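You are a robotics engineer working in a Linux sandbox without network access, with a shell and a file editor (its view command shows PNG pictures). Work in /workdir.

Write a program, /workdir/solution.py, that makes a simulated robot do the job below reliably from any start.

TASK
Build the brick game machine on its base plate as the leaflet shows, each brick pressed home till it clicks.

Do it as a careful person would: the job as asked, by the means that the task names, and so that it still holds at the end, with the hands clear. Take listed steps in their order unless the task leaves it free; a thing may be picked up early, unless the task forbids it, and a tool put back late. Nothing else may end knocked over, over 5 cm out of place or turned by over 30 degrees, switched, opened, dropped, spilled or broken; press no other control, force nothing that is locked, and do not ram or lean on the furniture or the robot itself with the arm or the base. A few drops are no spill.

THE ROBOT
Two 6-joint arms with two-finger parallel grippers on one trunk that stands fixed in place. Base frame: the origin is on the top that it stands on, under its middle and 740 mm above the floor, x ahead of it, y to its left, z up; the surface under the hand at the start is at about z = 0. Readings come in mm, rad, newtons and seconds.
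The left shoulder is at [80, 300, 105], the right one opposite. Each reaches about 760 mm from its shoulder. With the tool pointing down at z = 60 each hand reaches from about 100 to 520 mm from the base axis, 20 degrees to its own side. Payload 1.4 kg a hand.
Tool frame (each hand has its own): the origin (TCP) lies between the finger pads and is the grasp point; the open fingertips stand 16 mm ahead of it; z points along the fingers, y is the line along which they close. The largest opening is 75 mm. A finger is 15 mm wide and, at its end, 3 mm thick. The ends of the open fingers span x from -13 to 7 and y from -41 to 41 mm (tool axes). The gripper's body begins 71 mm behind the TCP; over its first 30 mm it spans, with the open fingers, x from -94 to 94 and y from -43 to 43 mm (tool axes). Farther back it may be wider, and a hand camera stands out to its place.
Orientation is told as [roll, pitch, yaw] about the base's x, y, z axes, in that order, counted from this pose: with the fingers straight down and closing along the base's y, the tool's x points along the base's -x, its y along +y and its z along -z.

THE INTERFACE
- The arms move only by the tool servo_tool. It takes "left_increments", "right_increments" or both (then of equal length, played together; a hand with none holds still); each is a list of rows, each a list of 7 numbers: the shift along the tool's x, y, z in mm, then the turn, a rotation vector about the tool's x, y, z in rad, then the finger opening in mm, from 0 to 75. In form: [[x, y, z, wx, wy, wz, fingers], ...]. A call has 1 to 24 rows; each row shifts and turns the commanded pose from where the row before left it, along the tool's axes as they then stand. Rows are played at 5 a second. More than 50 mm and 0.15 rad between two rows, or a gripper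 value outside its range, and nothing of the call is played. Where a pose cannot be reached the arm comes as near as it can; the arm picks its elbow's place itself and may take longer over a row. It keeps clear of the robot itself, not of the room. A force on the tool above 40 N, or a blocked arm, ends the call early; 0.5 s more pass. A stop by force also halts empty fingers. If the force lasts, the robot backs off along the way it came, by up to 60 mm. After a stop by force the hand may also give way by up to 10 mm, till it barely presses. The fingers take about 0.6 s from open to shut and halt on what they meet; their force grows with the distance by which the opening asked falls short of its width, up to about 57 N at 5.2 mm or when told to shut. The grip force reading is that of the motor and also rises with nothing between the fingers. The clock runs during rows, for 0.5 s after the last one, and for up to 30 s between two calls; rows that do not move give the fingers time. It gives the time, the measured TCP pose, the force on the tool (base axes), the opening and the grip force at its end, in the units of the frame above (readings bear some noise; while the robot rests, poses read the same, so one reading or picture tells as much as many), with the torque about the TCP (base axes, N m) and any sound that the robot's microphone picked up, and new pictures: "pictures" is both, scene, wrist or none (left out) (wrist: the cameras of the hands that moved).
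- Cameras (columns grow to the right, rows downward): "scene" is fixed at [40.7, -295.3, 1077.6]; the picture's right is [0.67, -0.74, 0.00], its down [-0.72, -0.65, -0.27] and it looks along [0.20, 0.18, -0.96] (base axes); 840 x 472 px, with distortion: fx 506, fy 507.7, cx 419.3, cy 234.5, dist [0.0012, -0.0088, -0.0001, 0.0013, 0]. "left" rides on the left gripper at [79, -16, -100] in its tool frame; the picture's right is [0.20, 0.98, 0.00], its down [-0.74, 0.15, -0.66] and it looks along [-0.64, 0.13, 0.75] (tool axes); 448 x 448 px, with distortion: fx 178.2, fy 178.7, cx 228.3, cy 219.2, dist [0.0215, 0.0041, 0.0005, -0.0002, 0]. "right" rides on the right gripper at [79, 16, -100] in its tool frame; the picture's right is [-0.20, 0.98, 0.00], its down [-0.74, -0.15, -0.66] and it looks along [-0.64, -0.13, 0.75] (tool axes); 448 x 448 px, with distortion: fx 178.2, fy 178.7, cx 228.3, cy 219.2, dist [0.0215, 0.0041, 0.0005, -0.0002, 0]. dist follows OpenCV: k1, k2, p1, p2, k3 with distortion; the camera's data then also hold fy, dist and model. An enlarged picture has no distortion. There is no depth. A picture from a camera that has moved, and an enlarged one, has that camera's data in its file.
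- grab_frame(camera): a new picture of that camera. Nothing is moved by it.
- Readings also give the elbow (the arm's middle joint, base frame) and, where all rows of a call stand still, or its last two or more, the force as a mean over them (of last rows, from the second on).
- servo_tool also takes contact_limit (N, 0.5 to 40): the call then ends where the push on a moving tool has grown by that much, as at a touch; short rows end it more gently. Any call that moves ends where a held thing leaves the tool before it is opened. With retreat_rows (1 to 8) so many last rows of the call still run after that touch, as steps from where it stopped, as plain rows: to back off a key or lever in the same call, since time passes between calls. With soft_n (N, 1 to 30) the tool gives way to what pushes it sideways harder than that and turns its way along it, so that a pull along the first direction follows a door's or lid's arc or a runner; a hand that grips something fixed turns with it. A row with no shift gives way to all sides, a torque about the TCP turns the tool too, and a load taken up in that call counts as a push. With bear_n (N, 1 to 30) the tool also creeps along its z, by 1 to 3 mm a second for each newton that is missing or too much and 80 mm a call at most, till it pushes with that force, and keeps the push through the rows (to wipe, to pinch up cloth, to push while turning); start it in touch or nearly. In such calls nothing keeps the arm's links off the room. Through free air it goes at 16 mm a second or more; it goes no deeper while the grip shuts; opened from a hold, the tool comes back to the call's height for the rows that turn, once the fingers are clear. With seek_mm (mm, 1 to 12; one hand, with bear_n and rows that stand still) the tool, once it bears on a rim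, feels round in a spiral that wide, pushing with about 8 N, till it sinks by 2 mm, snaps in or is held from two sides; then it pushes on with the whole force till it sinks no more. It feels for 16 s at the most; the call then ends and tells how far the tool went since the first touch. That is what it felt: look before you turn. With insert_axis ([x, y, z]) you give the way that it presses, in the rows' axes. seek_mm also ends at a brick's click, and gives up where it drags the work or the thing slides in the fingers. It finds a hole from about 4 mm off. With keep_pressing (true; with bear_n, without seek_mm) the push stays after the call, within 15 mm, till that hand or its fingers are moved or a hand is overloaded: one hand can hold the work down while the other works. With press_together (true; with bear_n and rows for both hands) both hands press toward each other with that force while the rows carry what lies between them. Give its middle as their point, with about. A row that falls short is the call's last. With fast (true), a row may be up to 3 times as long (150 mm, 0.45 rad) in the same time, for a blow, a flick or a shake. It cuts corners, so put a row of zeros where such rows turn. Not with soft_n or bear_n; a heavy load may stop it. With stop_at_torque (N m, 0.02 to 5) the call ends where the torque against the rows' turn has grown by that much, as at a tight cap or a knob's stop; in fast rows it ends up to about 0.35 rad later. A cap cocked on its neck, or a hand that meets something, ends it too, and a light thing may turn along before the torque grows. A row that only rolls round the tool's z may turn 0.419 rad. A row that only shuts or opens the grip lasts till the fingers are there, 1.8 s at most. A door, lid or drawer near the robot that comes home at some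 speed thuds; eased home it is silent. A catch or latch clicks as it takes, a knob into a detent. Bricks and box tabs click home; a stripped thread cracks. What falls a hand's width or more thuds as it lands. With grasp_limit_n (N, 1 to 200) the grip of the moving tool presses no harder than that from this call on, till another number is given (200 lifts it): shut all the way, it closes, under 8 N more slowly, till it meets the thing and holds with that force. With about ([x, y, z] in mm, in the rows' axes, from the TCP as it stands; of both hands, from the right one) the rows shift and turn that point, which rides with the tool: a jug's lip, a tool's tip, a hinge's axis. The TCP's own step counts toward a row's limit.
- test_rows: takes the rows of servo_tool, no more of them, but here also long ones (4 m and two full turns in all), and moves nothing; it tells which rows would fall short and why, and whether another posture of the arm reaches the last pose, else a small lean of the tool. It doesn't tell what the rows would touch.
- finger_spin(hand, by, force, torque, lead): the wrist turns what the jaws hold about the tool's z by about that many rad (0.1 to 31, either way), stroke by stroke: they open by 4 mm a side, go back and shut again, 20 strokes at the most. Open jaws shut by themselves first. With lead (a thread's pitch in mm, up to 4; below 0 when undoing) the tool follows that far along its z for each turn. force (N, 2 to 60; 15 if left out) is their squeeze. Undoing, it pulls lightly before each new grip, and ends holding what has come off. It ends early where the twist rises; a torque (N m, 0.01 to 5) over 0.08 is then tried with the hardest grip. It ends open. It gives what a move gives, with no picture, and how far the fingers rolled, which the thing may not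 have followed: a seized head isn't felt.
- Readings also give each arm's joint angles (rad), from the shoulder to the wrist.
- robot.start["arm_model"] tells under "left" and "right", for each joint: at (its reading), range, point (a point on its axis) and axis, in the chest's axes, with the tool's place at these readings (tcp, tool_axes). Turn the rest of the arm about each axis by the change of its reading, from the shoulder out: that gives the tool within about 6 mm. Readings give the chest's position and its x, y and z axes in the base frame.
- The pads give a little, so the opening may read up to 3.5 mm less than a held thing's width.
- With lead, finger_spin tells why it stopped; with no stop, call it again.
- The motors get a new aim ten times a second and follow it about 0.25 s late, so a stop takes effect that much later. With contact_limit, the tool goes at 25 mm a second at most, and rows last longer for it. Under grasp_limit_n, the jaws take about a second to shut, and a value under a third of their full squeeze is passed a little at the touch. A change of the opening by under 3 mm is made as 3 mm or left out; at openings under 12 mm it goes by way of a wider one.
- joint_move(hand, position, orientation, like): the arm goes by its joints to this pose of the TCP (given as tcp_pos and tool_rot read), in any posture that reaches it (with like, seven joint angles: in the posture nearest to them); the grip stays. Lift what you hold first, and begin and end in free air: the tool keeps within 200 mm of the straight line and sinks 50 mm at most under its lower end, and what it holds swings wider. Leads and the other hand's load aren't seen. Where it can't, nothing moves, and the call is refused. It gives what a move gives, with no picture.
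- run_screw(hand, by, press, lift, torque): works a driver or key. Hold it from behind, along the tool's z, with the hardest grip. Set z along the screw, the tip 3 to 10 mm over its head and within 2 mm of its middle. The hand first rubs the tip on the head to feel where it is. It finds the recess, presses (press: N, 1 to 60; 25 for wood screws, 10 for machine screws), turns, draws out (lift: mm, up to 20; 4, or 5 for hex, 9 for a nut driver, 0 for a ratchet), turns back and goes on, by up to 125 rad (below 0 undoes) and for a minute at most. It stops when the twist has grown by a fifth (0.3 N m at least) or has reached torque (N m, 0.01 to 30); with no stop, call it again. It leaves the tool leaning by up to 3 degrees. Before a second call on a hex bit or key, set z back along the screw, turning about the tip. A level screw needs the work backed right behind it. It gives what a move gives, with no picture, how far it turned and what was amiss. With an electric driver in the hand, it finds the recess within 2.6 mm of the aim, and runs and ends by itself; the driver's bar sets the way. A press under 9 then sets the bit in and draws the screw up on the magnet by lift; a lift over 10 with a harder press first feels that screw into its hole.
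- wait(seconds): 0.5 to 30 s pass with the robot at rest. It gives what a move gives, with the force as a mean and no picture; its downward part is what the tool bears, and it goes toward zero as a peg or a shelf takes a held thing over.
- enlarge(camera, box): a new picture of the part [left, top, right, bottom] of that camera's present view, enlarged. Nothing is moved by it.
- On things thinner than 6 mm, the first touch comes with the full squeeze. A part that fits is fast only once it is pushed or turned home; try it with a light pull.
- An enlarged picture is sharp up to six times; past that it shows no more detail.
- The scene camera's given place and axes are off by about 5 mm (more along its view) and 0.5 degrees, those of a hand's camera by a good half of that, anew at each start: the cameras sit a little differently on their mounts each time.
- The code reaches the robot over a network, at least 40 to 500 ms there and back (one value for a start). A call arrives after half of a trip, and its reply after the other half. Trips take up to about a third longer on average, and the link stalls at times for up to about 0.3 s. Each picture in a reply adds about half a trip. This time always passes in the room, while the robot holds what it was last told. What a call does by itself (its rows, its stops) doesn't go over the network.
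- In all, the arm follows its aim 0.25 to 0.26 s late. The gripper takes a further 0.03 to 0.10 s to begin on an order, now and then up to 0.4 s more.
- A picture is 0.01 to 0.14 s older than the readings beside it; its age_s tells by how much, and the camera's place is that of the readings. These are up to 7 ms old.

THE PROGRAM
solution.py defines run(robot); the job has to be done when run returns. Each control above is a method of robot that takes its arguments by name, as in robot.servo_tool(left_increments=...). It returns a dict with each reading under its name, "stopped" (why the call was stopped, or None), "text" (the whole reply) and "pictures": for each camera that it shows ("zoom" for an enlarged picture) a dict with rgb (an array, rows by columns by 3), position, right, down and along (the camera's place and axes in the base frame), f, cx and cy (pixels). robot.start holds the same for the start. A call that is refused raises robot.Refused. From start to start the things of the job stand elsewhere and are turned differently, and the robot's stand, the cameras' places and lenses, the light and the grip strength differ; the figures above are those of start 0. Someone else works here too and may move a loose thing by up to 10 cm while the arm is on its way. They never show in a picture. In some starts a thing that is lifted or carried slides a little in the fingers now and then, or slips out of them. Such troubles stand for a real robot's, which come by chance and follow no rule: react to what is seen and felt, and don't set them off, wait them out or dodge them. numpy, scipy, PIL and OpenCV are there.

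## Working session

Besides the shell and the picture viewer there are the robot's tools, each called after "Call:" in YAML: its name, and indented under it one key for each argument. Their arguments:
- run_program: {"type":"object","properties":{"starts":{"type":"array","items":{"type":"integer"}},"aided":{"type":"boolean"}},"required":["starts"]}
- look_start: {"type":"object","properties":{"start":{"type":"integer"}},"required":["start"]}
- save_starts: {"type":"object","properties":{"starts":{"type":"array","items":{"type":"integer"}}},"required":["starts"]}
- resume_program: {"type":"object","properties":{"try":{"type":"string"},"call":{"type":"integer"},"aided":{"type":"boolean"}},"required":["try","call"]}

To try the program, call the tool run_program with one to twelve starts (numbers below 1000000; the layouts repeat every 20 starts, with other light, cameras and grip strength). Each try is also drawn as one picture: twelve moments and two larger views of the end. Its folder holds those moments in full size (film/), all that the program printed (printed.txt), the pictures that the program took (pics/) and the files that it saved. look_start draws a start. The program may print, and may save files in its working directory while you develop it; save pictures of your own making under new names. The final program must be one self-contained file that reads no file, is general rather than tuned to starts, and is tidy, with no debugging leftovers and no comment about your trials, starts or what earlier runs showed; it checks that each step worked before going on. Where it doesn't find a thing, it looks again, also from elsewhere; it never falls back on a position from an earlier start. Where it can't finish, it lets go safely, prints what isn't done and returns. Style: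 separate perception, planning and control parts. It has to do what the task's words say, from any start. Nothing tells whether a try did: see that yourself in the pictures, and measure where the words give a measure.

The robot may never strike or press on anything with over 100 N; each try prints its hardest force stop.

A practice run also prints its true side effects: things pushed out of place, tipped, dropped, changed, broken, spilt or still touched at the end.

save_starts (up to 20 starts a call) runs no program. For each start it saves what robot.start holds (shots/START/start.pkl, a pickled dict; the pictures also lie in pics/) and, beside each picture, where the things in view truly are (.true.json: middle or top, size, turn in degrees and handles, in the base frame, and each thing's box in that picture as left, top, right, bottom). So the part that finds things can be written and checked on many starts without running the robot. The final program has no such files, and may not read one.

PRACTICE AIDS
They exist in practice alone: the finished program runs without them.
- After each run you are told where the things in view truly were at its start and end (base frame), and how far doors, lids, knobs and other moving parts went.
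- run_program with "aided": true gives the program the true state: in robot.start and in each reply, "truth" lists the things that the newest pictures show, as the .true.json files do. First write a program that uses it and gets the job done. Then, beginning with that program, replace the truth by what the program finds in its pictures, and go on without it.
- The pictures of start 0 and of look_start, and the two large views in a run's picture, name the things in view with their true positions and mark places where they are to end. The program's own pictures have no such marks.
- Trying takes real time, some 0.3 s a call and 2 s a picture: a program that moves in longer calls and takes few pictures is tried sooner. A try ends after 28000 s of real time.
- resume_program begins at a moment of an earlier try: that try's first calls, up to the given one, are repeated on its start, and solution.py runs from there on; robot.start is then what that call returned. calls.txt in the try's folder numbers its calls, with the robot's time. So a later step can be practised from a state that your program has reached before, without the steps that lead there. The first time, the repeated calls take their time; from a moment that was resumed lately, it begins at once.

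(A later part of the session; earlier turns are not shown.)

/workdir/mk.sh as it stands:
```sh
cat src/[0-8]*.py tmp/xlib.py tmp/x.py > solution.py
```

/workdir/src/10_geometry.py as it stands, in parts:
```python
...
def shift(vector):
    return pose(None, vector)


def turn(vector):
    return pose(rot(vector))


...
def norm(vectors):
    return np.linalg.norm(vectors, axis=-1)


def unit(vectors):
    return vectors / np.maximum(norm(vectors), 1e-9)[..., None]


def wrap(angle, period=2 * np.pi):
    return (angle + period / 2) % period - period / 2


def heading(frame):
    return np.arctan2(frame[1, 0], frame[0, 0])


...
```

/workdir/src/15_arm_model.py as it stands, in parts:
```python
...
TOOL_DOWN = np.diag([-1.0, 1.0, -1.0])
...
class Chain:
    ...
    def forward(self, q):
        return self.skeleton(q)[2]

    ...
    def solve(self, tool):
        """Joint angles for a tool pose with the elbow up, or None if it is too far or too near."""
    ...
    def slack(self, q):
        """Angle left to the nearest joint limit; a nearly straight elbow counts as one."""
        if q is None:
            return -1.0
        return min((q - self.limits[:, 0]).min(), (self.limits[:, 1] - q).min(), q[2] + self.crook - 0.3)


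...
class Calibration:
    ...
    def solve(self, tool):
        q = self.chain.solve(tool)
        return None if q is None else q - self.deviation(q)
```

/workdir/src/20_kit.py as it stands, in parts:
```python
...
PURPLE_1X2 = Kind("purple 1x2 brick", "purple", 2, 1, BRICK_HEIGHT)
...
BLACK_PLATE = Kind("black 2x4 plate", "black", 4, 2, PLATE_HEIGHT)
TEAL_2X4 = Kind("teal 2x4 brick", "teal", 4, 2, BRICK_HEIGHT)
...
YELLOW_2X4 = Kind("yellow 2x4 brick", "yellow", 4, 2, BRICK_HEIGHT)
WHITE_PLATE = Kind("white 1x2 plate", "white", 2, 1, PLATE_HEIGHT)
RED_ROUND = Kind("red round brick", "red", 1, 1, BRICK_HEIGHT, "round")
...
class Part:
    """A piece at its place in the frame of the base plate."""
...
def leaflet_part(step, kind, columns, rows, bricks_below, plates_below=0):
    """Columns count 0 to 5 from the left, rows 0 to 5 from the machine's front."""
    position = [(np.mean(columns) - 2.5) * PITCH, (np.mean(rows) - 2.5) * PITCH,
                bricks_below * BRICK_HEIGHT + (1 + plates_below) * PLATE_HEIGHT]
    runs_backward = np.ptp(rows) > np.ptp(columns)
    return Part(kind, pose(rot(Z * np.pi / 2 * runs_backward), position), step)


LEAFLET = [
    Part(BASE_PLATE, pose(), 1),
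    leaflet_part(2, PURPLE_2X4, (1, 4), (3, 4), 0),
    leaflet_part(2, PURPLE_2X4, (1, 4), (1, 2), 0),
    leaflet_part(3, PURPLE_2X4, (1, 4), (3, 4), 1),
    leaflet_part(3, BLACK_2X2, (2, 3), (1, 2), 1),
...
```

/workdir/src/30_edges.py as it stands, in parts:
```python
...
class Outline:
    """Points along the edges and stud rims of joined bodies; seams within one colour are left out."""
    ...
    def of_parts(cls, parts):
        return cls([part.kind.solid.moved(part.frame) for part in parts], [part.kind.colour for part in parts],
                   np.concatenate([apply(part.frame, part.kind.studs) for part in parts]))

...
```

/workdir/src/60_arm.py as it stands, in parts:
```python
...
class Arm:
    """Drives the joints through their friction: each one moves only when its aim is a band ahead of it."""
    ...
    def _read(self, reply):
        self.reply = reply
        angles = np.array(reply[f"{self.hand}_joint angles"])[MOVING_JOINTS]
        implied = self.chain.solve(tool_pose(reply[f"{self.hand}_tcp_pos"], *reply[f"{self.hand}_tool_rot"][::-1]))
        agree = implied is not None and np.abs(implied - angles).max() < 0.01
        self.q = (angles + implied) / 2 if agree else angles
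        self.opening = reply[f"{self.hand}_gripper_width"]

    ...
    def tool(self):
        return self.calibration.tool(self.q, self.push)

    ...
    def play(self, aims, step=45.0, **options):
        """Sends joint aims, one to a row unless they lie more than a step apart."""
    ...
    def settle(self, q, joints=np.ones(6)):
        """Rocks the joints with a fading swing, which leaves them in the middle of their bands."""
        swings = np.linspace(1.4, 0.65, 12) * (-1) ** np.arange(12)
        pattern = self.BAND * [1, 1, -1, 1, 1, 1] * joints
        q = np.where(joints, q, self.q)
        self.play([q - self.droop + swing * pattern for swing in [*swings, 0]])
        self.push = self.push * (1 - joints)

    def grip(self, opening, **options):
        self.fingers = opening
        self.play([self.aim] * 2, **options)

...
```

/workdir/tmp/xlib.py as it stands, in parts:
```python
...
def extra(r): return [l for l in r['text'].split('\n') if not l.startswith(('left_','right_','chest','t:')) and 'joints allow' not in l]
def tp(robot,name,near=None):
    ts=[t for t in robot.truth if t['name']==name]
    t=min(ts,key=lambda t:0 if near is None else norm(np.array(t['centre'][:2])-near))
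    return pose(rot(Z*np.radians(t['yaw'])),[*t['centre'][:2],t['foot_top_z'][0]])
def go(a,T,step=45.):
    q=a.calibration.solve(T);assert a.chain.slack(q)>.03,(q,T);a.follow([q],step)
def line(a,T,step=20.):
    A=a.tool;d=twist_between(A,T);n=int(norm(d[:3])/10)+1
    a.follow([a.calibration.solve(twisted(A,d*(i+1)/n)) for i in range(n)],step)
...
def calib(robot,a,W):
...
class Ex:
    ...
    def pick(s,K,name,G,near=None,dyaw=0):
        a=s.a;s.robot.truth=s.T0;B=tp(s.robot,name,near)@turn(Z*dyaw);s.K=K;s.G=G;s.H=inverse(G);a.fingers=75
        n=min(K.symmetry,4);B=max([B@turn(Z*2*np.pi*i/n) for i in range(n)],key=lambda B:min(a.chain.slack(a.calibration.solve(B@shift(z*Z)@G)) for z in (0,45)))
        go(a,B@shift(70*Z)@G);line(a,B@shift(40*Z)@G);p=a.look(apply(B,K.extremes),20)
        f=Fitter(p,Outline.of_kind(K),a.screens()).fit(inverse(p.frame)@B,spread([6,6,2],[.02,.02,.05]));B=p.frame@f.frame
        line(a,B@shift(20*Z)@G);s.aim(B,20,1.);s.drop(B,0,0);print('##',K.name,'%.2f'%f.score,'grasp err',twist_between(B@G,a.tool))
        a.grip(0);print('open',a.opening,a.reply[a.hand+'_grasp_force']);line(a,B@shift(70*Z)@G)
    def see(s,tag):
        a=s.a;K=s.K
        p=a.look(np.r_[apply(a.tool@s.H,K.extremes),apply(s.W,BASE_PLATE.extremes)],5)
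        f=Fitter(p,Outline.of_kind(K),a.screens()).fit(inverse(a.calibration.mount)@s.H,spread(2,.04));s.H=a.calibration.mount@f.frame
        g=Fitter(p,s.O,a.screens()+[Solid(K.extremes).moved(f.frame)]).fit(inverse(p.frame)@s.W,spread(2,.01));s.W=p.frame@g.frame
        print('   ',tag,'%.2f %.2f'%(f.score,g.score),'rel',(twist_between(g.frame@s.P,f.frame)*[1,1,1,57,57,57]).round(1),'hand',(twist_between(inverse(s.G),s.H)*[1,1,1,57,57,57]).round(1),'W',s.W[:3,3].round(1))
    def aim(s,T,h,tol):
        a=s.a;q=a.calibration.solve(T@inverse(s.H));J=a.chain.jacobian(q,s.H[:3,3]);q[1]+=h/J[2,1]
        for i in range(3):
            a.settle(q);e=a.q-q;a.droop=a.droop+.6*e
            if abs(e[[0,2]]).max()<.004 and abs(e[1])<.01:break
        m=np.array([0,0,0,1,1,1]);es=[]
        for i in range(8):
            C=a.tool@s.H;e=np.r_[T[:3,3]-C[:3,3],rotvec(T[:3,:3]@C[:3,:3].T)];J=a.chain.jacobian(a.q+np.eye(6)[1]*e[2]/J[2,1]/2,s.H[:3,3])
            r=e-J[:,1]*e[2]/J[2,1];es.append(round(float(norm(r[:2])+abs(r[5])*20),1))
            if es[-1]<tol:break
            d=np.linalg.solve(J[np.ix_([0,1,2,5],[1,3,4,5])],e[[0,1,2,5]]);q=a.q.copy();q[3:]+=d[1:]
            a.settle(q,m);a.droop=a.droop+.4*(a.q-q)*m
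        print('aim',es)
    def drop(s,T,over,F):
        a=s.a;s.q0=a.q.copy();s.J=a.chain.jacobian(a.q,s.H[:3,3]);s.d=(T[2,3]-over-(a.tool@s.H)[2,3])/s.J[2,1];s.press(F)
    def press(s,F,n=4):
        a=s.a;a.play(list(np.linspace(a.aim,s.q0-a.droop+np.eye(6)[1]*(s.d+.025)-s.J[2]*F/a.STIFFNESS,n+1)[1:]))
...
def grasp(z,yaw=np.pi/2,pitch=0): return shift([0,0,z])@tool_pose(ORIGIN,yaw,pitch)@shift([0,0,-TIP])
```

```bash
cd /workdir && cat > tmp/x.py <<'E'
def seek(s,P,off,**o):
    a=s.a;s.P=P
    go(a,s.W@P@shift(35*Z)@s.G);line(a,s.W@P@shift(18*Z)@s.G);s.see('high')
    s.aim(s.W@P@shift([*off,4]),7,3);s.see('hover');T=s.W@P@shift([*off,4]);s.aim(T,7,1.5);s.drop(T,1,4);s.see('touch')
    t=a.reply['t']
    try: a.play([a.aim]*2,**o)
    except Setback as e: print(e)
    print(a.reply['t']-t,a.reply['stopped'],extra(a.reply),a.reply['right_contact_force'],(a.aim-a.q)*1e3);s.see('seek')
    a.play([a.aim]*2);print(a.reply['right_contact_force'],(a.aim-a.q)*1e3)
    s.parts=s.parts+[Part(s.K,P)];s.O=Outline.of_parts(s.parts)
def leave(s):
    a=s.a
    a.grip(min(75,a.opening+10));line(a,shift(50*Z)@a.tool)
    q=a.q.copy();a.settle(q);print('desync',(a.q-q)*1e3)
    T=a.chain.forward(q);e=Rotation.from_matrix(T[:3,:3]@TOOL_DOWN).as_euler('xyz')
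    a._read(s.robot.joint_move(hand='right',position=T[:3,3].tolist(),orientation=e.tolist()));print(extra(a.reply),(a.q-q)*1e3);a.aim=q.copy()
    a.settle(q);print('desync',(a.q-q)*1e3)
def main(robot):
    a=Arm(robot,'right');W=calib(robot,a,tp(robot,'grey base plate'))
    W=W@turn(Z*(wrap(heading(W)+np.pi/2,np.pi/2)-np.pi/2-heading(W)))
    robot.truth=robot.start['truth'];e=Ex(robot,a,W)
    e.pick(TEAL_2X4,'teal two-by-four brick',grasp(8));seek(e,LEAFLET[1].frame,(2,1),bear_n=28,seek_mm=4);leave(e)
    e.pick(YELLOW_2X4,'yellow two-by-four brick',grasp(8));seek(e,LEAFLET[2].frame,(-1,-3),bear_n=28,seek_mm=4)
    try: line(a,shift(30*Z)@a.tool)
    except Setback as x: print(x)
    print('lift',a.tool[:3,3],extra(a.reply),a.reply['right_contact_force'])
    robot.grab_frame(camera='scene');print([t for t in robot.truth if 'base' in t['name'] or 'yellow' in t['name']])
    line(a,shift([0,-110,0])@a.tool@turn(Z*.7));line(a,shift(-29*Z)@a.tool);leave(e)
E
sh mk.sh
```

```text
(no output)
```

Call:
run_program:
  starts: [18]
  aided: true

```text
start 18: the program ran to its end; ended at 163 s after 69 calls; force stops 0; side effects: none; picture: runs/013_start18/film.png
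truly, at the start (base frame, mm): grey base plate middle [272.0, -10.0, 14.0], turned 105.0 degrees; purple two-by-four brick middle [268.0, 194.0, 21.0], turned 41.0 degrees; purple two-by-four brick middle [423.0, 291.0, 21.0], turned -172.0 degrees; black two-by-two brick middle [348.0, 171.0, 21.0], turned 120.0 degrees; purple two-by-four brick middle [341.0, 287.0, 21.0], turned 113.0 degrees; purple one-by-two brick middle [250.0, -364.0, 21.0], turned -106.0 degrees; purple one-by-two brick middle [61.0, -126.0, 12.0], turned -17.0 degrees; purple two-by-four brick middle [431.0, 169.0, 21.0], turned -170.0 degrees; purple two-by-four brick middle [313.0, 376.0, 20.0], turned -69.0 degrees; purple one-by-four brick middle [184.0, -303.0, 21.0], turned 110.0 degrees; teal two-by-four sloped brick middle [312.0, -354.0, 21.0], turned 139.0 degrees; black two-by-four building plate middle [435.0, -291.0, 14.0], turned -22.0 degrees; teal two-by-four brick middle [277.0, -189.0, 21.0], turned -50.0 degrees; purple one-by-four brick middle [189.0, 137.0, 21.0], turned 83.0 degrees; yellow two-by-four brick middle [356.0, -200.0, 21.0], turned -38.0 degrees; beige project board middle [325.0, -29.0, 5.0], turned -90.0 degrees
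truly, at the end (base frame, mm): grey base plate middle [272.0, -10.0, 14.0], turned 105.0 degrees; purple two-by-four brick middle [268.0, 194.0, 21.0], turned 41.0 degrees; purple two-by-four brick middle [423.0, 291.0, 21.0], turned -172.0 degrees; black two-by-two brick middle [348.0, 171.0, 21.0], turned 120.0 degrees; purple two-by-four brick middle [341.0, 287.0, 21.0], turned 113.0 degrees; purple one-by-two brick middle [250.0, -364.0, 21.0], turned -106.0 degrees; purple one-by-two brick middle [61.0, -126.0, 12.0], turned -17.0 degrees; purple two-by-four brick middle [431.0, 169.0, 21.0], turned -170.0 degrees; purple two-by-four brick middle [313.0, 376.0, 20.0], turned -69.0 degrees; purple one-by-four brick middle [184.0, -303.0, 21.0], turned 110.0 degrees; teal two-by-four sloped brick middle [312.0, -354.0, 21.0], turned 139.0 degrees; black two-by-four building plate middle [435.0, -291.0, 14.0], turned -22.0 degrees; teal two-by-four brick middle [289.0, -8.0, 31.0], turned -74.0 degrees; purple one-by-four brick middle [189.0, 137.0, 21.0], turned 83.0 degrees; yellow two-by-four brick middle [259.0, -129.0, 21.0], turned -113.0 degrees; beige project board middle [325.0, -29.0, 5.0], turned -90.0 degrees
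mount 0.5888115096746831 [ 2.36 -4.26  3.41 -0.   -0.   -0.  ]
offsets [  0.     0.27 -16.18  18.09 -15.83  25.96] [3.41 2.31 0.   0.   0.   0.01] [-0.41  0.36 -0.1 ]
aim [4.2, 2.1, 1.0, 0.9]
## teal 2x4 brick 0.84 grasp err [ 0.84  0.54 -0.06 -0.    0.01 -0.  ]
open 62.6 51.0
    high 0.83 0.69 rel [-1.5  2.2 18.2  1.   0.5  0.5] hand [-0.   3.9  0.1  0.9  0.1  0.2] W [268.2  -5.4   9.3]
aim [1.2]
    hover 0.84 0.68 rel [-0.   0.1  9.6  0.9  0.3  0.3] hand [ 0.   3.9  0.1  0.9 -0.1  0.1] W [269.7  -5.4   9.4]
aim [0.1]
    touch 0.83 0.69 rel [ 2.   0.8  3.7  0.   0.  -0. ] hand [ 0.1  3.9  0.1  1.  -0.1  0.1] W [269.3  -5.2   8.5]
18.000000000000007 None ['the right tool went since the first touch: [0.0, 0.1, 0.0]'] [-0.9, 0.4, 11.3] [ -5.25  31.67   7.22 -19.42   3.85  -2.78]
    seek 0.82 0.70 rel [ 1.9  0.7  3.7 -0.3  0.2 -0.1] hand [ 0.   3.9  0.   1.  -0.1  0.1] W [269.3  -5.2   7.8]
[-1.8, 1.9, 10.9] [ -5.25  31.67   7.22 -19.42   3.85  -2.78]
desync [ -4.95   0.85  21.77 -26.61  -0.24  -4.96]
[] [ -1.51   0.81  20.76 -21.57  -0.02  -4.01]
desync [ -4.81   0.86  -3.03 -14.41  -1.57  -4.86]
aim [0.3]
## yellow 2x4 brick 0.84 grasp err [-0.7  -0.1  -3.38  0.   -0.02 -0.  ]
open 62.6 51.1
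    high 0.86 0.60 rel [-1.8  1.9 17.7  0.   0.7  0.8] hand [-0.   2.3 -2.5 -0.3  0.   0.4] W [269.8  -6.4   9.8]
aim [1.0]
    hover 0.85 0.53 rel [ 1.8 -1.8  8.9  0.5  0.2 -0.1] hand [ 0.   2.3 -2.5 -0.3 -0.1  0.3] W [269.1  -3.8   9.9]
aim [1.2]
    touch 0.86 0.50 rel [ 0.4 -3.   4.1  0.  -0.3 -0.2] hand [ 0.   2.4 -2.6 -0.2 -0.1  0.2] W [268.6  -3.8   9.5]
17.999999999999986 None ['the right tool went since the first touch: [0.0, -0.1, 0.2]'] [0.9, 1.9, 9.0] [16.08 36.13 -4.53 -3.79 21.68 12.86]
    seek 0.85 0.49 rel [ 0.1 -3.   4.4  0.2  0.7 -0.1] hand [ 0.   2.4 -2.5 -0.  -0.1  0.2] W [270.2  -4.8   9. ]
[0.7, 1.5, 8.4] [16.15 36.22 -4.65 -3.77 21.65 10.94]
lift [251.27 -10.28  69.68] [] [-1.3, 0.5, -3.0]
[{'name': 'grey base plate', 'centre': [272.0, -10.0, 14.0], 'size': [96.0, 96.0, 11.0], 'yaw': 105.0, 'tilt': 0, 'foot_top_z': [9.0, 20.0]}, {'name': 'yellow two-by-four brick', 'centre': [255.0, -15.0, 55.0], 'size': [64.0, 32.0, 23.0], 'yaw': -75.0, 'tilt': 2, 'foot_top_z': [41.0, 68.0]}]
desync [-14.12  -2.14  21.6  -28.84   1.18 -10.99]
[] [ -8.    -2.86  20.86 -23.79   0.1   -7.71]
desync [  2.26 -11.66   6.47 -16.04   2.04   0.42]
```

```bash
cd /workdir && grep -n "" runs/012_start18/calls.txt | sed -n 40,52p | cut -c1-200; python3 - <<'E'
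import pickle
L=pickle.load(open('/workdir/runs/012_start18/log.pkl','rb'))
print([i+1 for i,(n,k,r) in enumerate(L) if 'click' in r['text']])
E
cat > tmp/x.py <<'E'
def main(robot):
    s=robot.start;s.setdefault('arm_model',ARM_MODEL);s['pictures']=robot.grab_frame(camera='right')['pictures']
    a=Arm(robot,'right')
    def tr(tag):
        robot.grab_frame(camera='scene');print(tag,a.tool[:3,3],extra(a.reply),a.reply['right_contact_force'],[(t['centre'],t['yaw'],t['tilt']) for t in robot.truth if 'base' in t['name'] or 'teal two-by-four b' in t['name']])
    tr('start')
    for i in range(5):
        a._read(robot.servo_tool(right_increments=[[0,0,-5,0,0,0,0]]*4));tr('lift')
    for i in range(2):
        a._read(robot.servo_tool(right_increments=[[0,-8,0,0,0,.06,0]]*6));tr('move')
    a._read(robot.servo_tool(right_increments=[[0,0,5,0,0,0,0]]*20,contact_limit=10));tr('down')
    a._read(robot.servo_tool(right_increments=[[0,0,0,0,0,0,75]]*3+[[0,0,-10,0,0,0,75]]*8));tr('off')
E
head -c 300 tmp/model.py
```

```text
40:40 79.5 s servo_tool
41:41 79.7 s enlarge
42:42 81.5 s servo_tool
43:43 81.7 s enlarge
44:44 83.1 s servo_tool
45:45 85.3 s servo_tool
46:46 85.5 s enlarge
47:47 87.7 s servo_tool
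48:48 89.6 s servo_tool
49:49 91.1 s servo_tool
50:50 91.3 s enlarge
51:51 92.9 s servo_tool
52:52 96.3 s servo_tool
[42]
MODEL= {'left': {'at': [0.01222, 0.43633, 0.0, 1.32593, 1.3816, 1.5523, 0.0199], 'range': [[-2.58309, 3.01942], [-1.53589, 2.05949], [0.0, 0.0], [0.03491, 3.05433], [-1.53589, 1.53589], [0.03491, 3.10669], [-2.05949, 2.05949]], 'point': [[60.0, 300.0, -40.9], [80.0, 299.7, 0.0], [80.0, 299.7, 0.0], 
```

```bash
cd /workdir && (sed 's/^MODEL=/ARM_MODEL=/' tmp/model.py; echo; cat tmp/x.py) > tmp/x2.py && mv tmp/x2.py tmp/x.py && sh mk.sh
```

```text
(no output)
```

Call:
resume_program:
  try: "012_start18"
  call: 44
  aided: true

```text
start 18: the program ran to its end; ended at 106 s after 20 calls; force stops 0; side effects: none; picture: runs/014_start18/film.png
truly, at the start (base frame, mm): grey base plate middle [272.0, -10.0, 14.0], turned 105.0 degrees; purple two-by-four brick middle [268.0, 194.0, 21.0], turned 41.0 degrees; purple two-by-four brick middle [423.0, 291.0, 21.0], turned -172.0 degrees; black two-by-two brick middle [348.0, 171.0, 21.0], turned 120.0 degrees; purple two-by-four brick middle [341.0, 287.0, 21.0], turned 113.0 degrees; purple one-by-two brick middle [250.0, -364.0, 21.0], turned -106.0 degrees; purple one-by-two brick middle [61.0, -126.0, 12.0], turned -17.0 degrees; purple two-by-four brick middle [431.0, 169.0, 21.0], turned -170.0 degrees; purple two-by-four brick middle [313.0, 376.0, 20.0], turned -69.0 degrees; purple one-by-four brick middle [184.0, -303.0, 21.0], turned 110.0 degrees; teal two-by-four sloped brick middle [312.0, -354.0, 21.0], turned 139.0 degrees; black two-by-four building plate middle [435.0, -291.0, 14.0], turned -22.0 degrees; teal two-by-four brick middle [277.0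, -189.0, 21.0], turned -50.0 degrees; purple one-by-four brick middle [189.0, 137.0, 21.0], turned 83.0 degrees; yellow two-by-four brick middle [356.0, -200.0, 21.0], turned -38.0 degrees; beige project board middle [325.0, -29.0, 5.0], turned -90.0 degrees
truly, at the end (base frame, mm): grey base plate middle [267.0, -92.0, 14.0], turned 65.0 degrees; purple two-by-four brick middle [268.0, 194.0, 21.0], turned 41.0 degrees; purple two-by-four brick middle [423.0, 291.0, 21.0], turned -172.0 degrees; black two-by-two brick middle [348.0, 171.0, 21.0], turned 120.0 degrees; purple two-by-four brick middle [341.0, 287.0, 21.0], turned 113.0 degrees; purple one-by-two brick middle [250.0, -364.0, 21.0], turned -106.0 degrees; purple one-by-two brick middle [61.0, -126.0, 12.0], turned -17.0 degrees; purple two-by-four brick middle [431.0, 169.0, 21.0], turned -170.0 degrees; purple two-by-four brick middle [313.0, 376.0, 20.0], turned -69.0 degrees; purple one-by-four brick middle [184.0, -303.0, 21.0], turned 110.0 degrees; teal two-by-four sloped brick middle [312.0, -354.0, 21.0], turned 139.0 degrees; black two-by-four building plate middle [435.0, -291.0, 14.0], turned -22.0 degrees; teal two-by-four brick middle [282.0, -99.0, 27.0], turned -115.0 degrees; purple one-by-four brick middle [189.0, 137.0, 21.0], turned 83.0 degrees; yellow two-by-four brick middle [356.0, -200.0, 21.0], turned -38.0 degrees; beige project board middle [325.0, -29.0, 5.0], turned -90.0 degrees
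start [284.61  -3.97  35.1 ] [] [3.0, 3.2, 3.8] [([272.0, -10.0, 14.0], 105.0, 0), ([288.0, -6.0, 27.0], -75.0, 0)]
lift [284.53  -4.07  42.01] [] [-2.3, -2.9, -2.5] [([272.0, -10.0, 21.0], 105.0, 0), ([288.0, -6.0, 34.0], -75.0, 0)]
lift [284.32  -4.23  58.03] [] [-1.5, -3.3, -3.9] [([272.0, -10.0, 37.0], 105.0, 1), ([287.0, -6.0, 49.0], -75.0, 1)]
lift [285.45  -2.88  79.08] [] [-1.5, -2.1, -5.0] [([273.0, -9.0, 58.0], 105.0, 1), ([289.0, -5.0, 71.0], -75.0, 1)]
lift [286.44  -1.73 101.24] [] [-3.3, -3.1, -5.0] [([274.0, -8.0, 80.0], 105.0, 0), ([289.0, -4.0, 93.0], -75.0, 1)]
lift [287.01  -2.02 125.47] [] [-3.1, -4.4, -5.3] [([274.0, -8.0, 104.0], 105.0, 0), ([290.0, -4.0, 117.0], -75.0, 0)]
move [285.76 -50.65 127.74] [] [6.1, 5.9, 3.1] [([271.0, -50.0, 107.0], 86.0, 2), ([287.0, -51.0, 120.0], -94.0, 2)]
move [277.27 -96.39 130.5 ] [] [5.5, 5.0, 3.6] [([264.0, -91.0, 110.0], 66.0, 2), ([279.0, -98.0, 123.0], -114.0, 2)]
down [277.48 -97.56  41.94] [] [0.0, 0.5, 4.1] [([267.0, -92.0, 22.0], 65.0, 1), ([282.0, -99.0, 35.0], -115.0, 1)]
off [281.48 -95.58 101.27] [] [0.3, -0.3, -4.4] [([267.0, -92.0, 14.0], 65.0, 0), ([282.0, -99.0, 27.0], -115.0, 0)]
```

```bash
cd /workdir
python3 - <<'E'
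import json,glob,collections
names=collections.Counter()
for s in range(20):
    seen={}
    for f in glob.glob(f'/workdir/shots/{s}/pics/*.true.json'):
        d=json.load(open(f)); d=d if isinstance(d,list) else d['things']
        for t in d: seen[(t['name'],tuple(t['centre']))]=t
    for (n,c),t in seen.items(): names[n]+=1
    print(s,len(seen),[(t['name'][:8],t['centre'],t['size'],t['yaw'],t['tilt']) for t in seen.values() if not any(k in t['name'] for k in('brick','building'))])
print(names)
E
```

```text
0 16 [('grey bas', [312.0, -235.0, 14.0], [96.0, 96.0, 11.0], -80.0, 0)]
1 16 [('grey bas', [390.0, -184.0, 14.0], [96.0, 96.0, 11.0], 28.0, 0)]
2 16 [('grey bas', [340.0, -116.0, 14.0], [96.0, 96.0, 11.0], -88.0, 0)]
3 16 [('grey bas', [350.0, -5.0, 14.0], [96.0, 96.0, 11.0], -88.0, 0)]
4 16 [('grey bas', [381.0, -220.0, 14.0], [96.0, 96.0, 11.0], -79.0, 0)]
5 16 [('grey bas', [318.0, 129.0, 14.0], [96.0, 96.0, 11.0], -75.0, 0)]
6 16 [('grey bas', [271.0, -157.0, 14.0], [96.0, 96.0, 11.0], -178.0, 0)]
7 16 [('grey bas', [383.0, 57.0, 14.0], [96.0, 96.0, 11.0], -72.0, 0)]
8 16 [('grey bas', [319.0, -134.0, 14.0], [96.0, 96.0, 11.0], -124.0, 0)]
9 16 [('grey bas', [362.0, -28.0, 14.0], [96.0, 96.0, 11.0], 39.0, 0)]
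10 16 [('grey bas', [349.0, -151.0, 14.0], [96.0, 96.0, 11.0], -106.0, 0)]
11 16 [('grey bas', [330.0, -62.0, 14.0], [96.0, 96.0, 11.0], 86.0, 0)]
12 16 [('grey bas', [336.0, -84.0, 14.0], [96.0, 96.0, 11.0], 91.0, 0)]
13 16 [('grey bas', [399.0, 40.0, 14.0], [96.0, 96.0, 11.0], -32.0, 0)]
14 16 [('grey bas', [382.0, -222.0, 14.0], [96.0, 96.0, 11.0], -18.0, 0)]
15 16 [('grey bas', [349.0, 38.0, 14.0], [96.0, 96.0, 11.0], 94.0, 0)]
16 16 [('grey bas', [265.0, -69.0, 14.0], [96.0, 96.0, 11.0], -111.0, 0)]
17 16 [('grey bas', [371.0, -239.0, 14.0], [96.0, 96.0, 11.0], 160.0, 0)]
18 16 [('grey bas', [272.0, -10.0, 14.0], [96.0, 96.0, 11.0], 105.0, 0), ('beige pr', [325.0, -29.0, 5.0], [800.0, 300.0, 9.0], -90.0, 0)]
19 16 [('grey bas', [366.0, 6.0, 14.0], [96.0, 96.0, 11.0], 68.0, 0)]
Counter({'purple two-by-four brick': 100, 'purple one-by-two brick': 37, 'purple one-by-four brick': 36, 'grey base plate': 20, 'black two-by-two brick': 20, 'teal two-by-four sloped brick': 20, 'black two-by-four building plate': 20, 'teal two-by-four brick': 20, 'red round brick': 18, 'white one-by-two building plate': 18, 'yellow two-by-four brick': 9, 'purple two-by-four building plate': 1, 'beige project board': 1})
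```

View /workdir/tmp/m0.jpg

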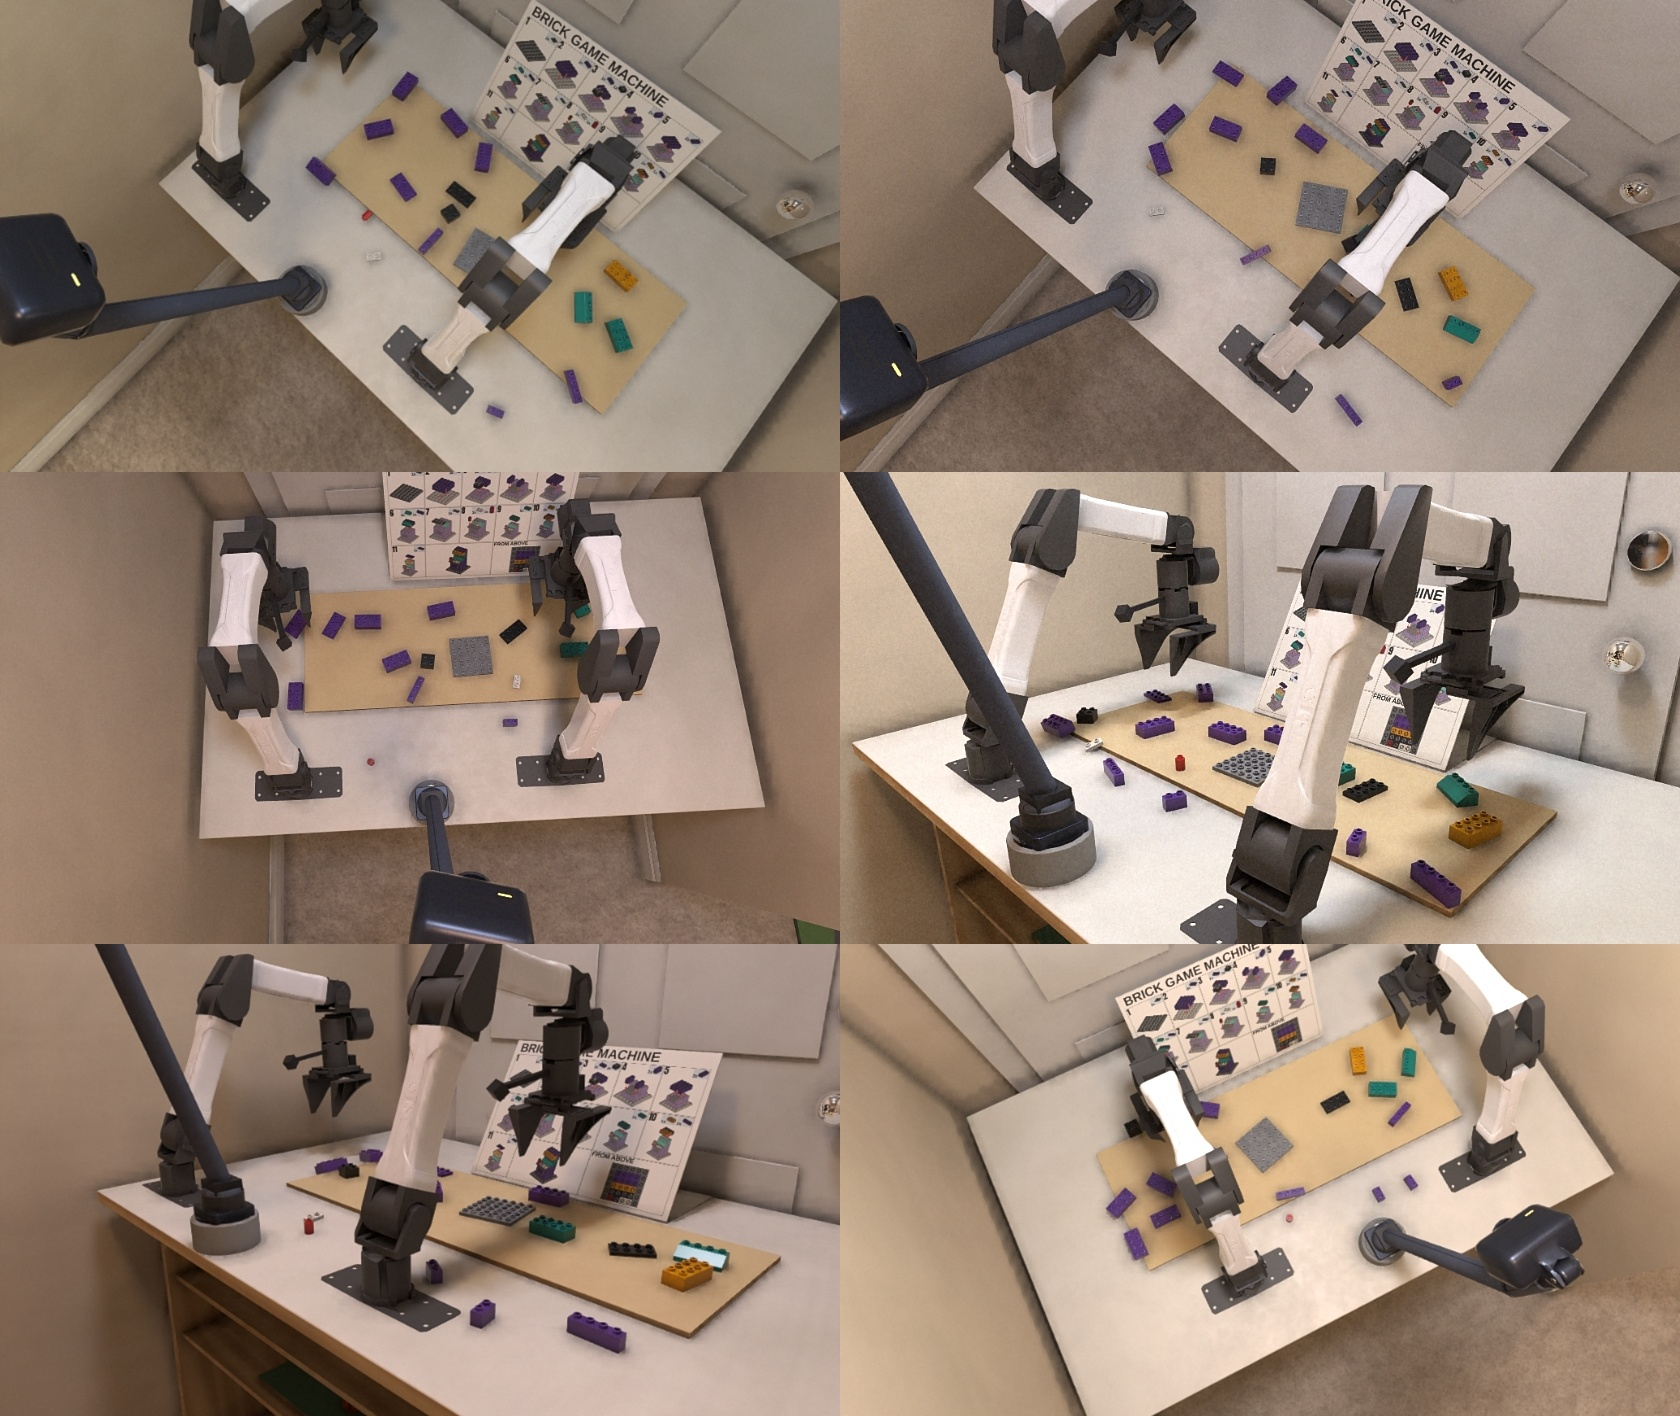

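```bash
cd /workdir && cat > tmp/truth.py <<'E'
import json,glob,numpy as np
def truth(s):
    seen={}
    for f in glob.glob(f'/workdir/shots/{s%20}/pics/*.true.json'):
        d=json.load(open(f)); d=d if isinstance(d,list) else d['things']
        for t in d: seen[(t['name'],tuple(t['centre']))]=t
    return list(seen.values())
SHORT={'purple two-by-four brick':'P24','purple one-by-two brick':'P12','purple one-by-four brick':'P14','grey base plate':'BASE','black two-by-two brick':'K22','teal two-by-four sloped brick':'SLO','black two-by-four building plate':'KPL','teal two-by-four brick':'T24','red round brick':'RED','white one-by-two building plate':'WHI','yellow two-by-four brick':'Y24','purple two-by-four building plate':'PPL','beige project board':'BRD'}
if __name__=='__main__':
    for s in range(20):
        print(s,' '.join(f"{SHORT[t['name']]}({t['centre'][0]:.0f},{t['centre'][1]:.0f}{',t%d'%t['tilt'] if t['tilt'] else ''})" for t in truth(s)))
E
python3 tmp/truth.py
```

```text
0 BASE(312,-235) P24(379,136) P24(501,166) K22(336,-119) P24(506,18) P12(89,-455) P24(486,-87) P24(216,164,t25) P14(229,-538) SLO(368,-458) KPL(387,-106) RED(211,17,t90) WHI(156,-57) T24(371,-546) P14(261,-129) Y24(474,-476)
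1 BASE(390,-184) P24(539,45,t12) P24(334,195) K22(385,-41) P24(253,147) P12(273,-602) P12(299,-346) P24(492,-73) P24(392,82) P14(102,-477) SLO(369,-556) KPL(357,-430) WHI(162,82) T24(385,-291) P14(222,-141,t15) Y24(433,-489)
2 BASE(340,-116) P24(438,128) P24(443,301,t11) K22(330,-11) P24(264,306) P12(303,-430) P12(173,-194) P24(457,-51) P24(334,63) SLO(457,-388) KPL(396,-223) RED(100,133) WHI(270,-219) T24(340,-363) P14(262,21) Y24(317,-500)
3 BASE(350,-5) P24(339,236) P24(227,385,t17) K22(289,382) P24(408,120) P12(263,-259) P12(191,2) P24(462,34) P24(536,321) P14(252,-371) SLO(478,-283) KPL(399,-180) RED(268,81) WHI(228,269,t21) T24(396,-124) P14(188,148)
4 BASE(381,-220) P24(344,196,t23) P24(508,108) K22(340,131) P24(457,201,t11) P12(94,-429) P12(135,-310) P24(489,-247) P24(363,-84) P14(151,-543) SLO(418,-545) KPL(383,-462) RED(113,-54) WHI(154,-9) T24(359,-343) Y24(347,-557)
5 BASE(318,129) P24(338,477) P24(346,247) K22(490,382,t19) P24(335,378) P12(90,-126) P12(98,-48) P24(454,214) P24(239,484) P14(241,-182) SLO(343,-267) KPL(336,-65) RED(140,156) T24(312,-177) P14(187,130) Y24(401,-161)
6 BASE(271,-157) P24(481,171,t17) P24(341,217) K22(292,-36) P24(392,293,t22) P12(137,-86) P24(403,-129) P24(272,98) SLO(286,-373) KPL(345,-301) RED(161,-235,t90) WHI(196,225) T24(271,-271) P14(81,146) Y24(370,-373) PPL(375,122)
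7 BASE(383,57) P24(446,385) P24(336,501,t19) K22(375,184) P24(482,464) P12(258,-248) P12(132,6) P24(474,280) P24(351,297) P14(111,-152) SLO(445,-173) KPL(378,-66) RED(227,112) WHI(245,34) T24(314,-65) P14(233,160)
8 BASE(319,-134) P24(472,128) P24(321,280) K22(324,108) P24(388,52) P12(177,-350) P12(250,-280) P24(443,-38) P24(213,286,t18) SLO(314,-345) KPL(380,-431) RED(211,-101) WHI(187,-256) T24(321,-266) P14(216,213,t15) Y24(471,-402)
9 BASE(362,-28) P24(371,323) P24(473,171) K22(367,101) P24(523,305) P12(243,-346) P12(191,-85) P24(513,-108) P24(326,210) P14(207,-430,t12) SLO(410,-349) KPL(406,-166) RED(135,144) WHI(138,-135) T24(318,-173) P14(179,106)
10 BASE(349,-151) P24(539,191,t11) P24(314,91) K22(269,275) P24(503,275) P12(215,-193,t23) P24(446,-5) P24(407,293,t13) P14(211,-354,t12) SLO(312,-401) KPL(443,-359) RED(197,86) WHI(102,147) T24(365,-52) P14(145,44) Y24(375,-398)
11 BASE(330,-62) P24(445,290,t14) P24(371,275) K22(399,34) P24(520,167) P12(288,-460) P12(199,-23,t90) P24(481,71) P24(427,190) P14(96,-459) SLO(313,-387) KPL(335,-201) RED(187,-228) WHI(218,132,t24) T24(488,-348) P14(230,214)
12 BASE(336,-84) P24(383,24) P24(371,117) K22(385,-165) P24(459,239) P12(243,-485) P12(232,-82) P24(458,-121) P24(322,104) P14(146,-349) SLO(396,-444) KPL(472,-405) RED(144,189) WHI(237,-131) T24(321,-266) P14(124,78)
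13 BASE(399,40) P24(330,429) P24(394,280) K22(325,324) P24(247,432) P12(215,-273,t22) P12(205,-91,t90) P24(485,227) P24(489,410) P14(235,-338) SLO(320,-214) KPL(432,-225) RED(309,197) WHI(200,160) T24(321,-116) P14(279,153)
14 BASE(382,-222) P24(320,88) P24(382,-112) K22(395,35) P24(473,82) P12(192,-554) P12(218,-268,t90) P24(484,-18) P24(326,-7) P14(99,-515) SLO(447,-551) KPL(479,-465) RED(258,-155) WHI(150,-291) T24(395,-313) P14(205,-24,t90)
15 BASE(349,38) P24(529,269,t15) P24(385,379) K22(372,125) P24(383,282) P12(288,-392) P12(156,140) P24(460,-23) P24(398,186) P14(228,-357) SLO(317,-291) KPL(360,-176) RED(141,232) WHI(187,0) T24(370,-258) P14(217,193,t14)
16 BASE(265,-69) P24(398,352,t22) P24(277,342,t13) K22(274,-167) P24(465,215) P12(211,-308) P12(161,-268,t18) P24(409,101) P24(272,154) P14(154,-437,t90) SLO(434,-305) KPL(286,-331) RED(147,53,t90) WHI(165,-5,t21) T24(371,-404) P14(131,103)
17 BASE(371,-239) P24(338,85) P24(451,192,t13) K22(314,-114) P24(516,83) P12(309,-589) P12(277,-394) P24(498,-55) P24(260,212,t9) P14(119,-494) SLO(459,-472) KPL(336,-373) RED(209,122,t90) WHI(191,-91) T24(404,-59) P14(209,34,t12)
18 BASE(272,-10) P24(268,194) P24(423,291) K22(348,171) P24(341,287) P12(250,-364) P12(61,-126) P24(431,169) P24(313,376,t14) P14(184,-303) SLO(312,-354) KPL(435,-291) T24(277,-189) P14(189,137) Y24(356,-200) BRD(325,-29)
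19 BASE(366,6) P24(426,350) P24(238,382,t1) K22(313,110) P24(500,312) P12(302,-390) P12(240,25) P24(508,31) P24(322,204) P14(209,-234) SLO(319,-286) KPL(466,-260) RED(114,186) WHI(170,-126) T24(363,-165) P14(239,129)
```

```bash
cd /workdir && cat > tmp/x.py <<'E'
def push(s,F,L,n=4):
    a=s.a;a.play(list(np.linspace(a.aim,s.q0-a.droop+np.eye(6)[1]*(s.d+.025)+s.J[:3].T@(L-F*Z)/a.STIFFNESS,n+1)[1:]))
def place(s,P,off):
    a=s.a;s.P=P
    n=min(s.K.symmetry,4);P0=P;s.P=P=max([P@turn(Z*2*np.pi*i/n) for i in range(0,n,n//2)],key=lambda P:a.chain.slack(a.calibration.solve(s.W@P@s.G))-.01*abs(a.calibration.solve(s.W@P@s.G)[5]))
    go(a,s.W@P@shift(45*Z)@s.G);line(a,s.W@P@shift(22*Z)@s.G);s.see('high')
    for k in range(4):
        s.aim(s.W@P@shift([*off,4]),7,3);s.see('hover');T=s.W@P@shift([*off,4]);s.aim(T,7,.8);s.drop(T,1,5);s.see('touch')
        for L in (.5,1,1.5,2,2.5,3,3.5,4):
            e=((s.W@P)-(a.tool@s.H))[:3,3]*[1,1,0]
            if norm(e)<.7:break
            push(s,5,unit(e)*L);s.see(f"L{L}")
        for F in (12,18,24,30):
            s.press(F);s.see(f"F{F} {a.reply[a.hand+'_contact_force']} {extra(a.reply)}")
            if extra(a.reply):break
        done=extra(a.reply)
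        a.play([a.q-a.droop])
        if done:break
        off=(0,0);line(a,shift(10*Z)@a.tool)
    a.grip(min(75,a.opening+6));s.see('open');line(a,shift(40*Z)@a.tool)
    s.parts=s.parts+[Part(s.K,P)];s.O=Outline.of_parts(s.parts)
def main(robot):
    a=Arm(robot,'right');W=calib(robot,a,tp(robot,'grey base plate'))
    W=W@turn(Z*(wrap(heading(W)+np.pi/2,np.pi/2)-np.pi/2-heading(W)))
    robot.truth=robot.start['truth'];e=Ex(robot,a,W);red=tp(robot,'red round brick')[1,3]<0
    e.pick(TEAL_2X4,'teal two-by-four brick',grasp(8));place(e,LEAFLET[2].frame,(2,0) if red else (0,2))
    e.pick(BLACK_PLATE,'black two-by-four building plate',grasp(1.5));place(e,leaflet_part(0,0,(1,4),(0,1),1).frame,(0,0))
    if red: e.pick(RED_ROUND,'red round brick',grasp(8));place(e,leaflet_part(0,0,(1,1),(0,0),1,1).frame,(0,0))
    else: e.pick(WHITE_PLATE,'white one-by-two building plate',grasp(7));place(e,leaflet_part(0,0,(3,4),(0,0),1,1).frame,(0,0))
    e.pick(PURPLE_1X2,'purple one-by-two brick',grasp(20),near=[280,-350]);place(e,leaflet_part(0,0,(1,2),(2,2),1).frame,(0,0))
E
sed -i 's/s.aim(B,20,1.);s.drop(B,0,0);/s.aim(B,0,1.);/' tmp/xlib.py; sed -i 's/abs(e\[1\])<.01:break/abs(e[1])<(.01 if h else .003):break/; s/for i in range(3):\n            a.settle(q);e=/XX/' tmp/xlib.py; sh mk.sh
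```

```text
(no output)
```

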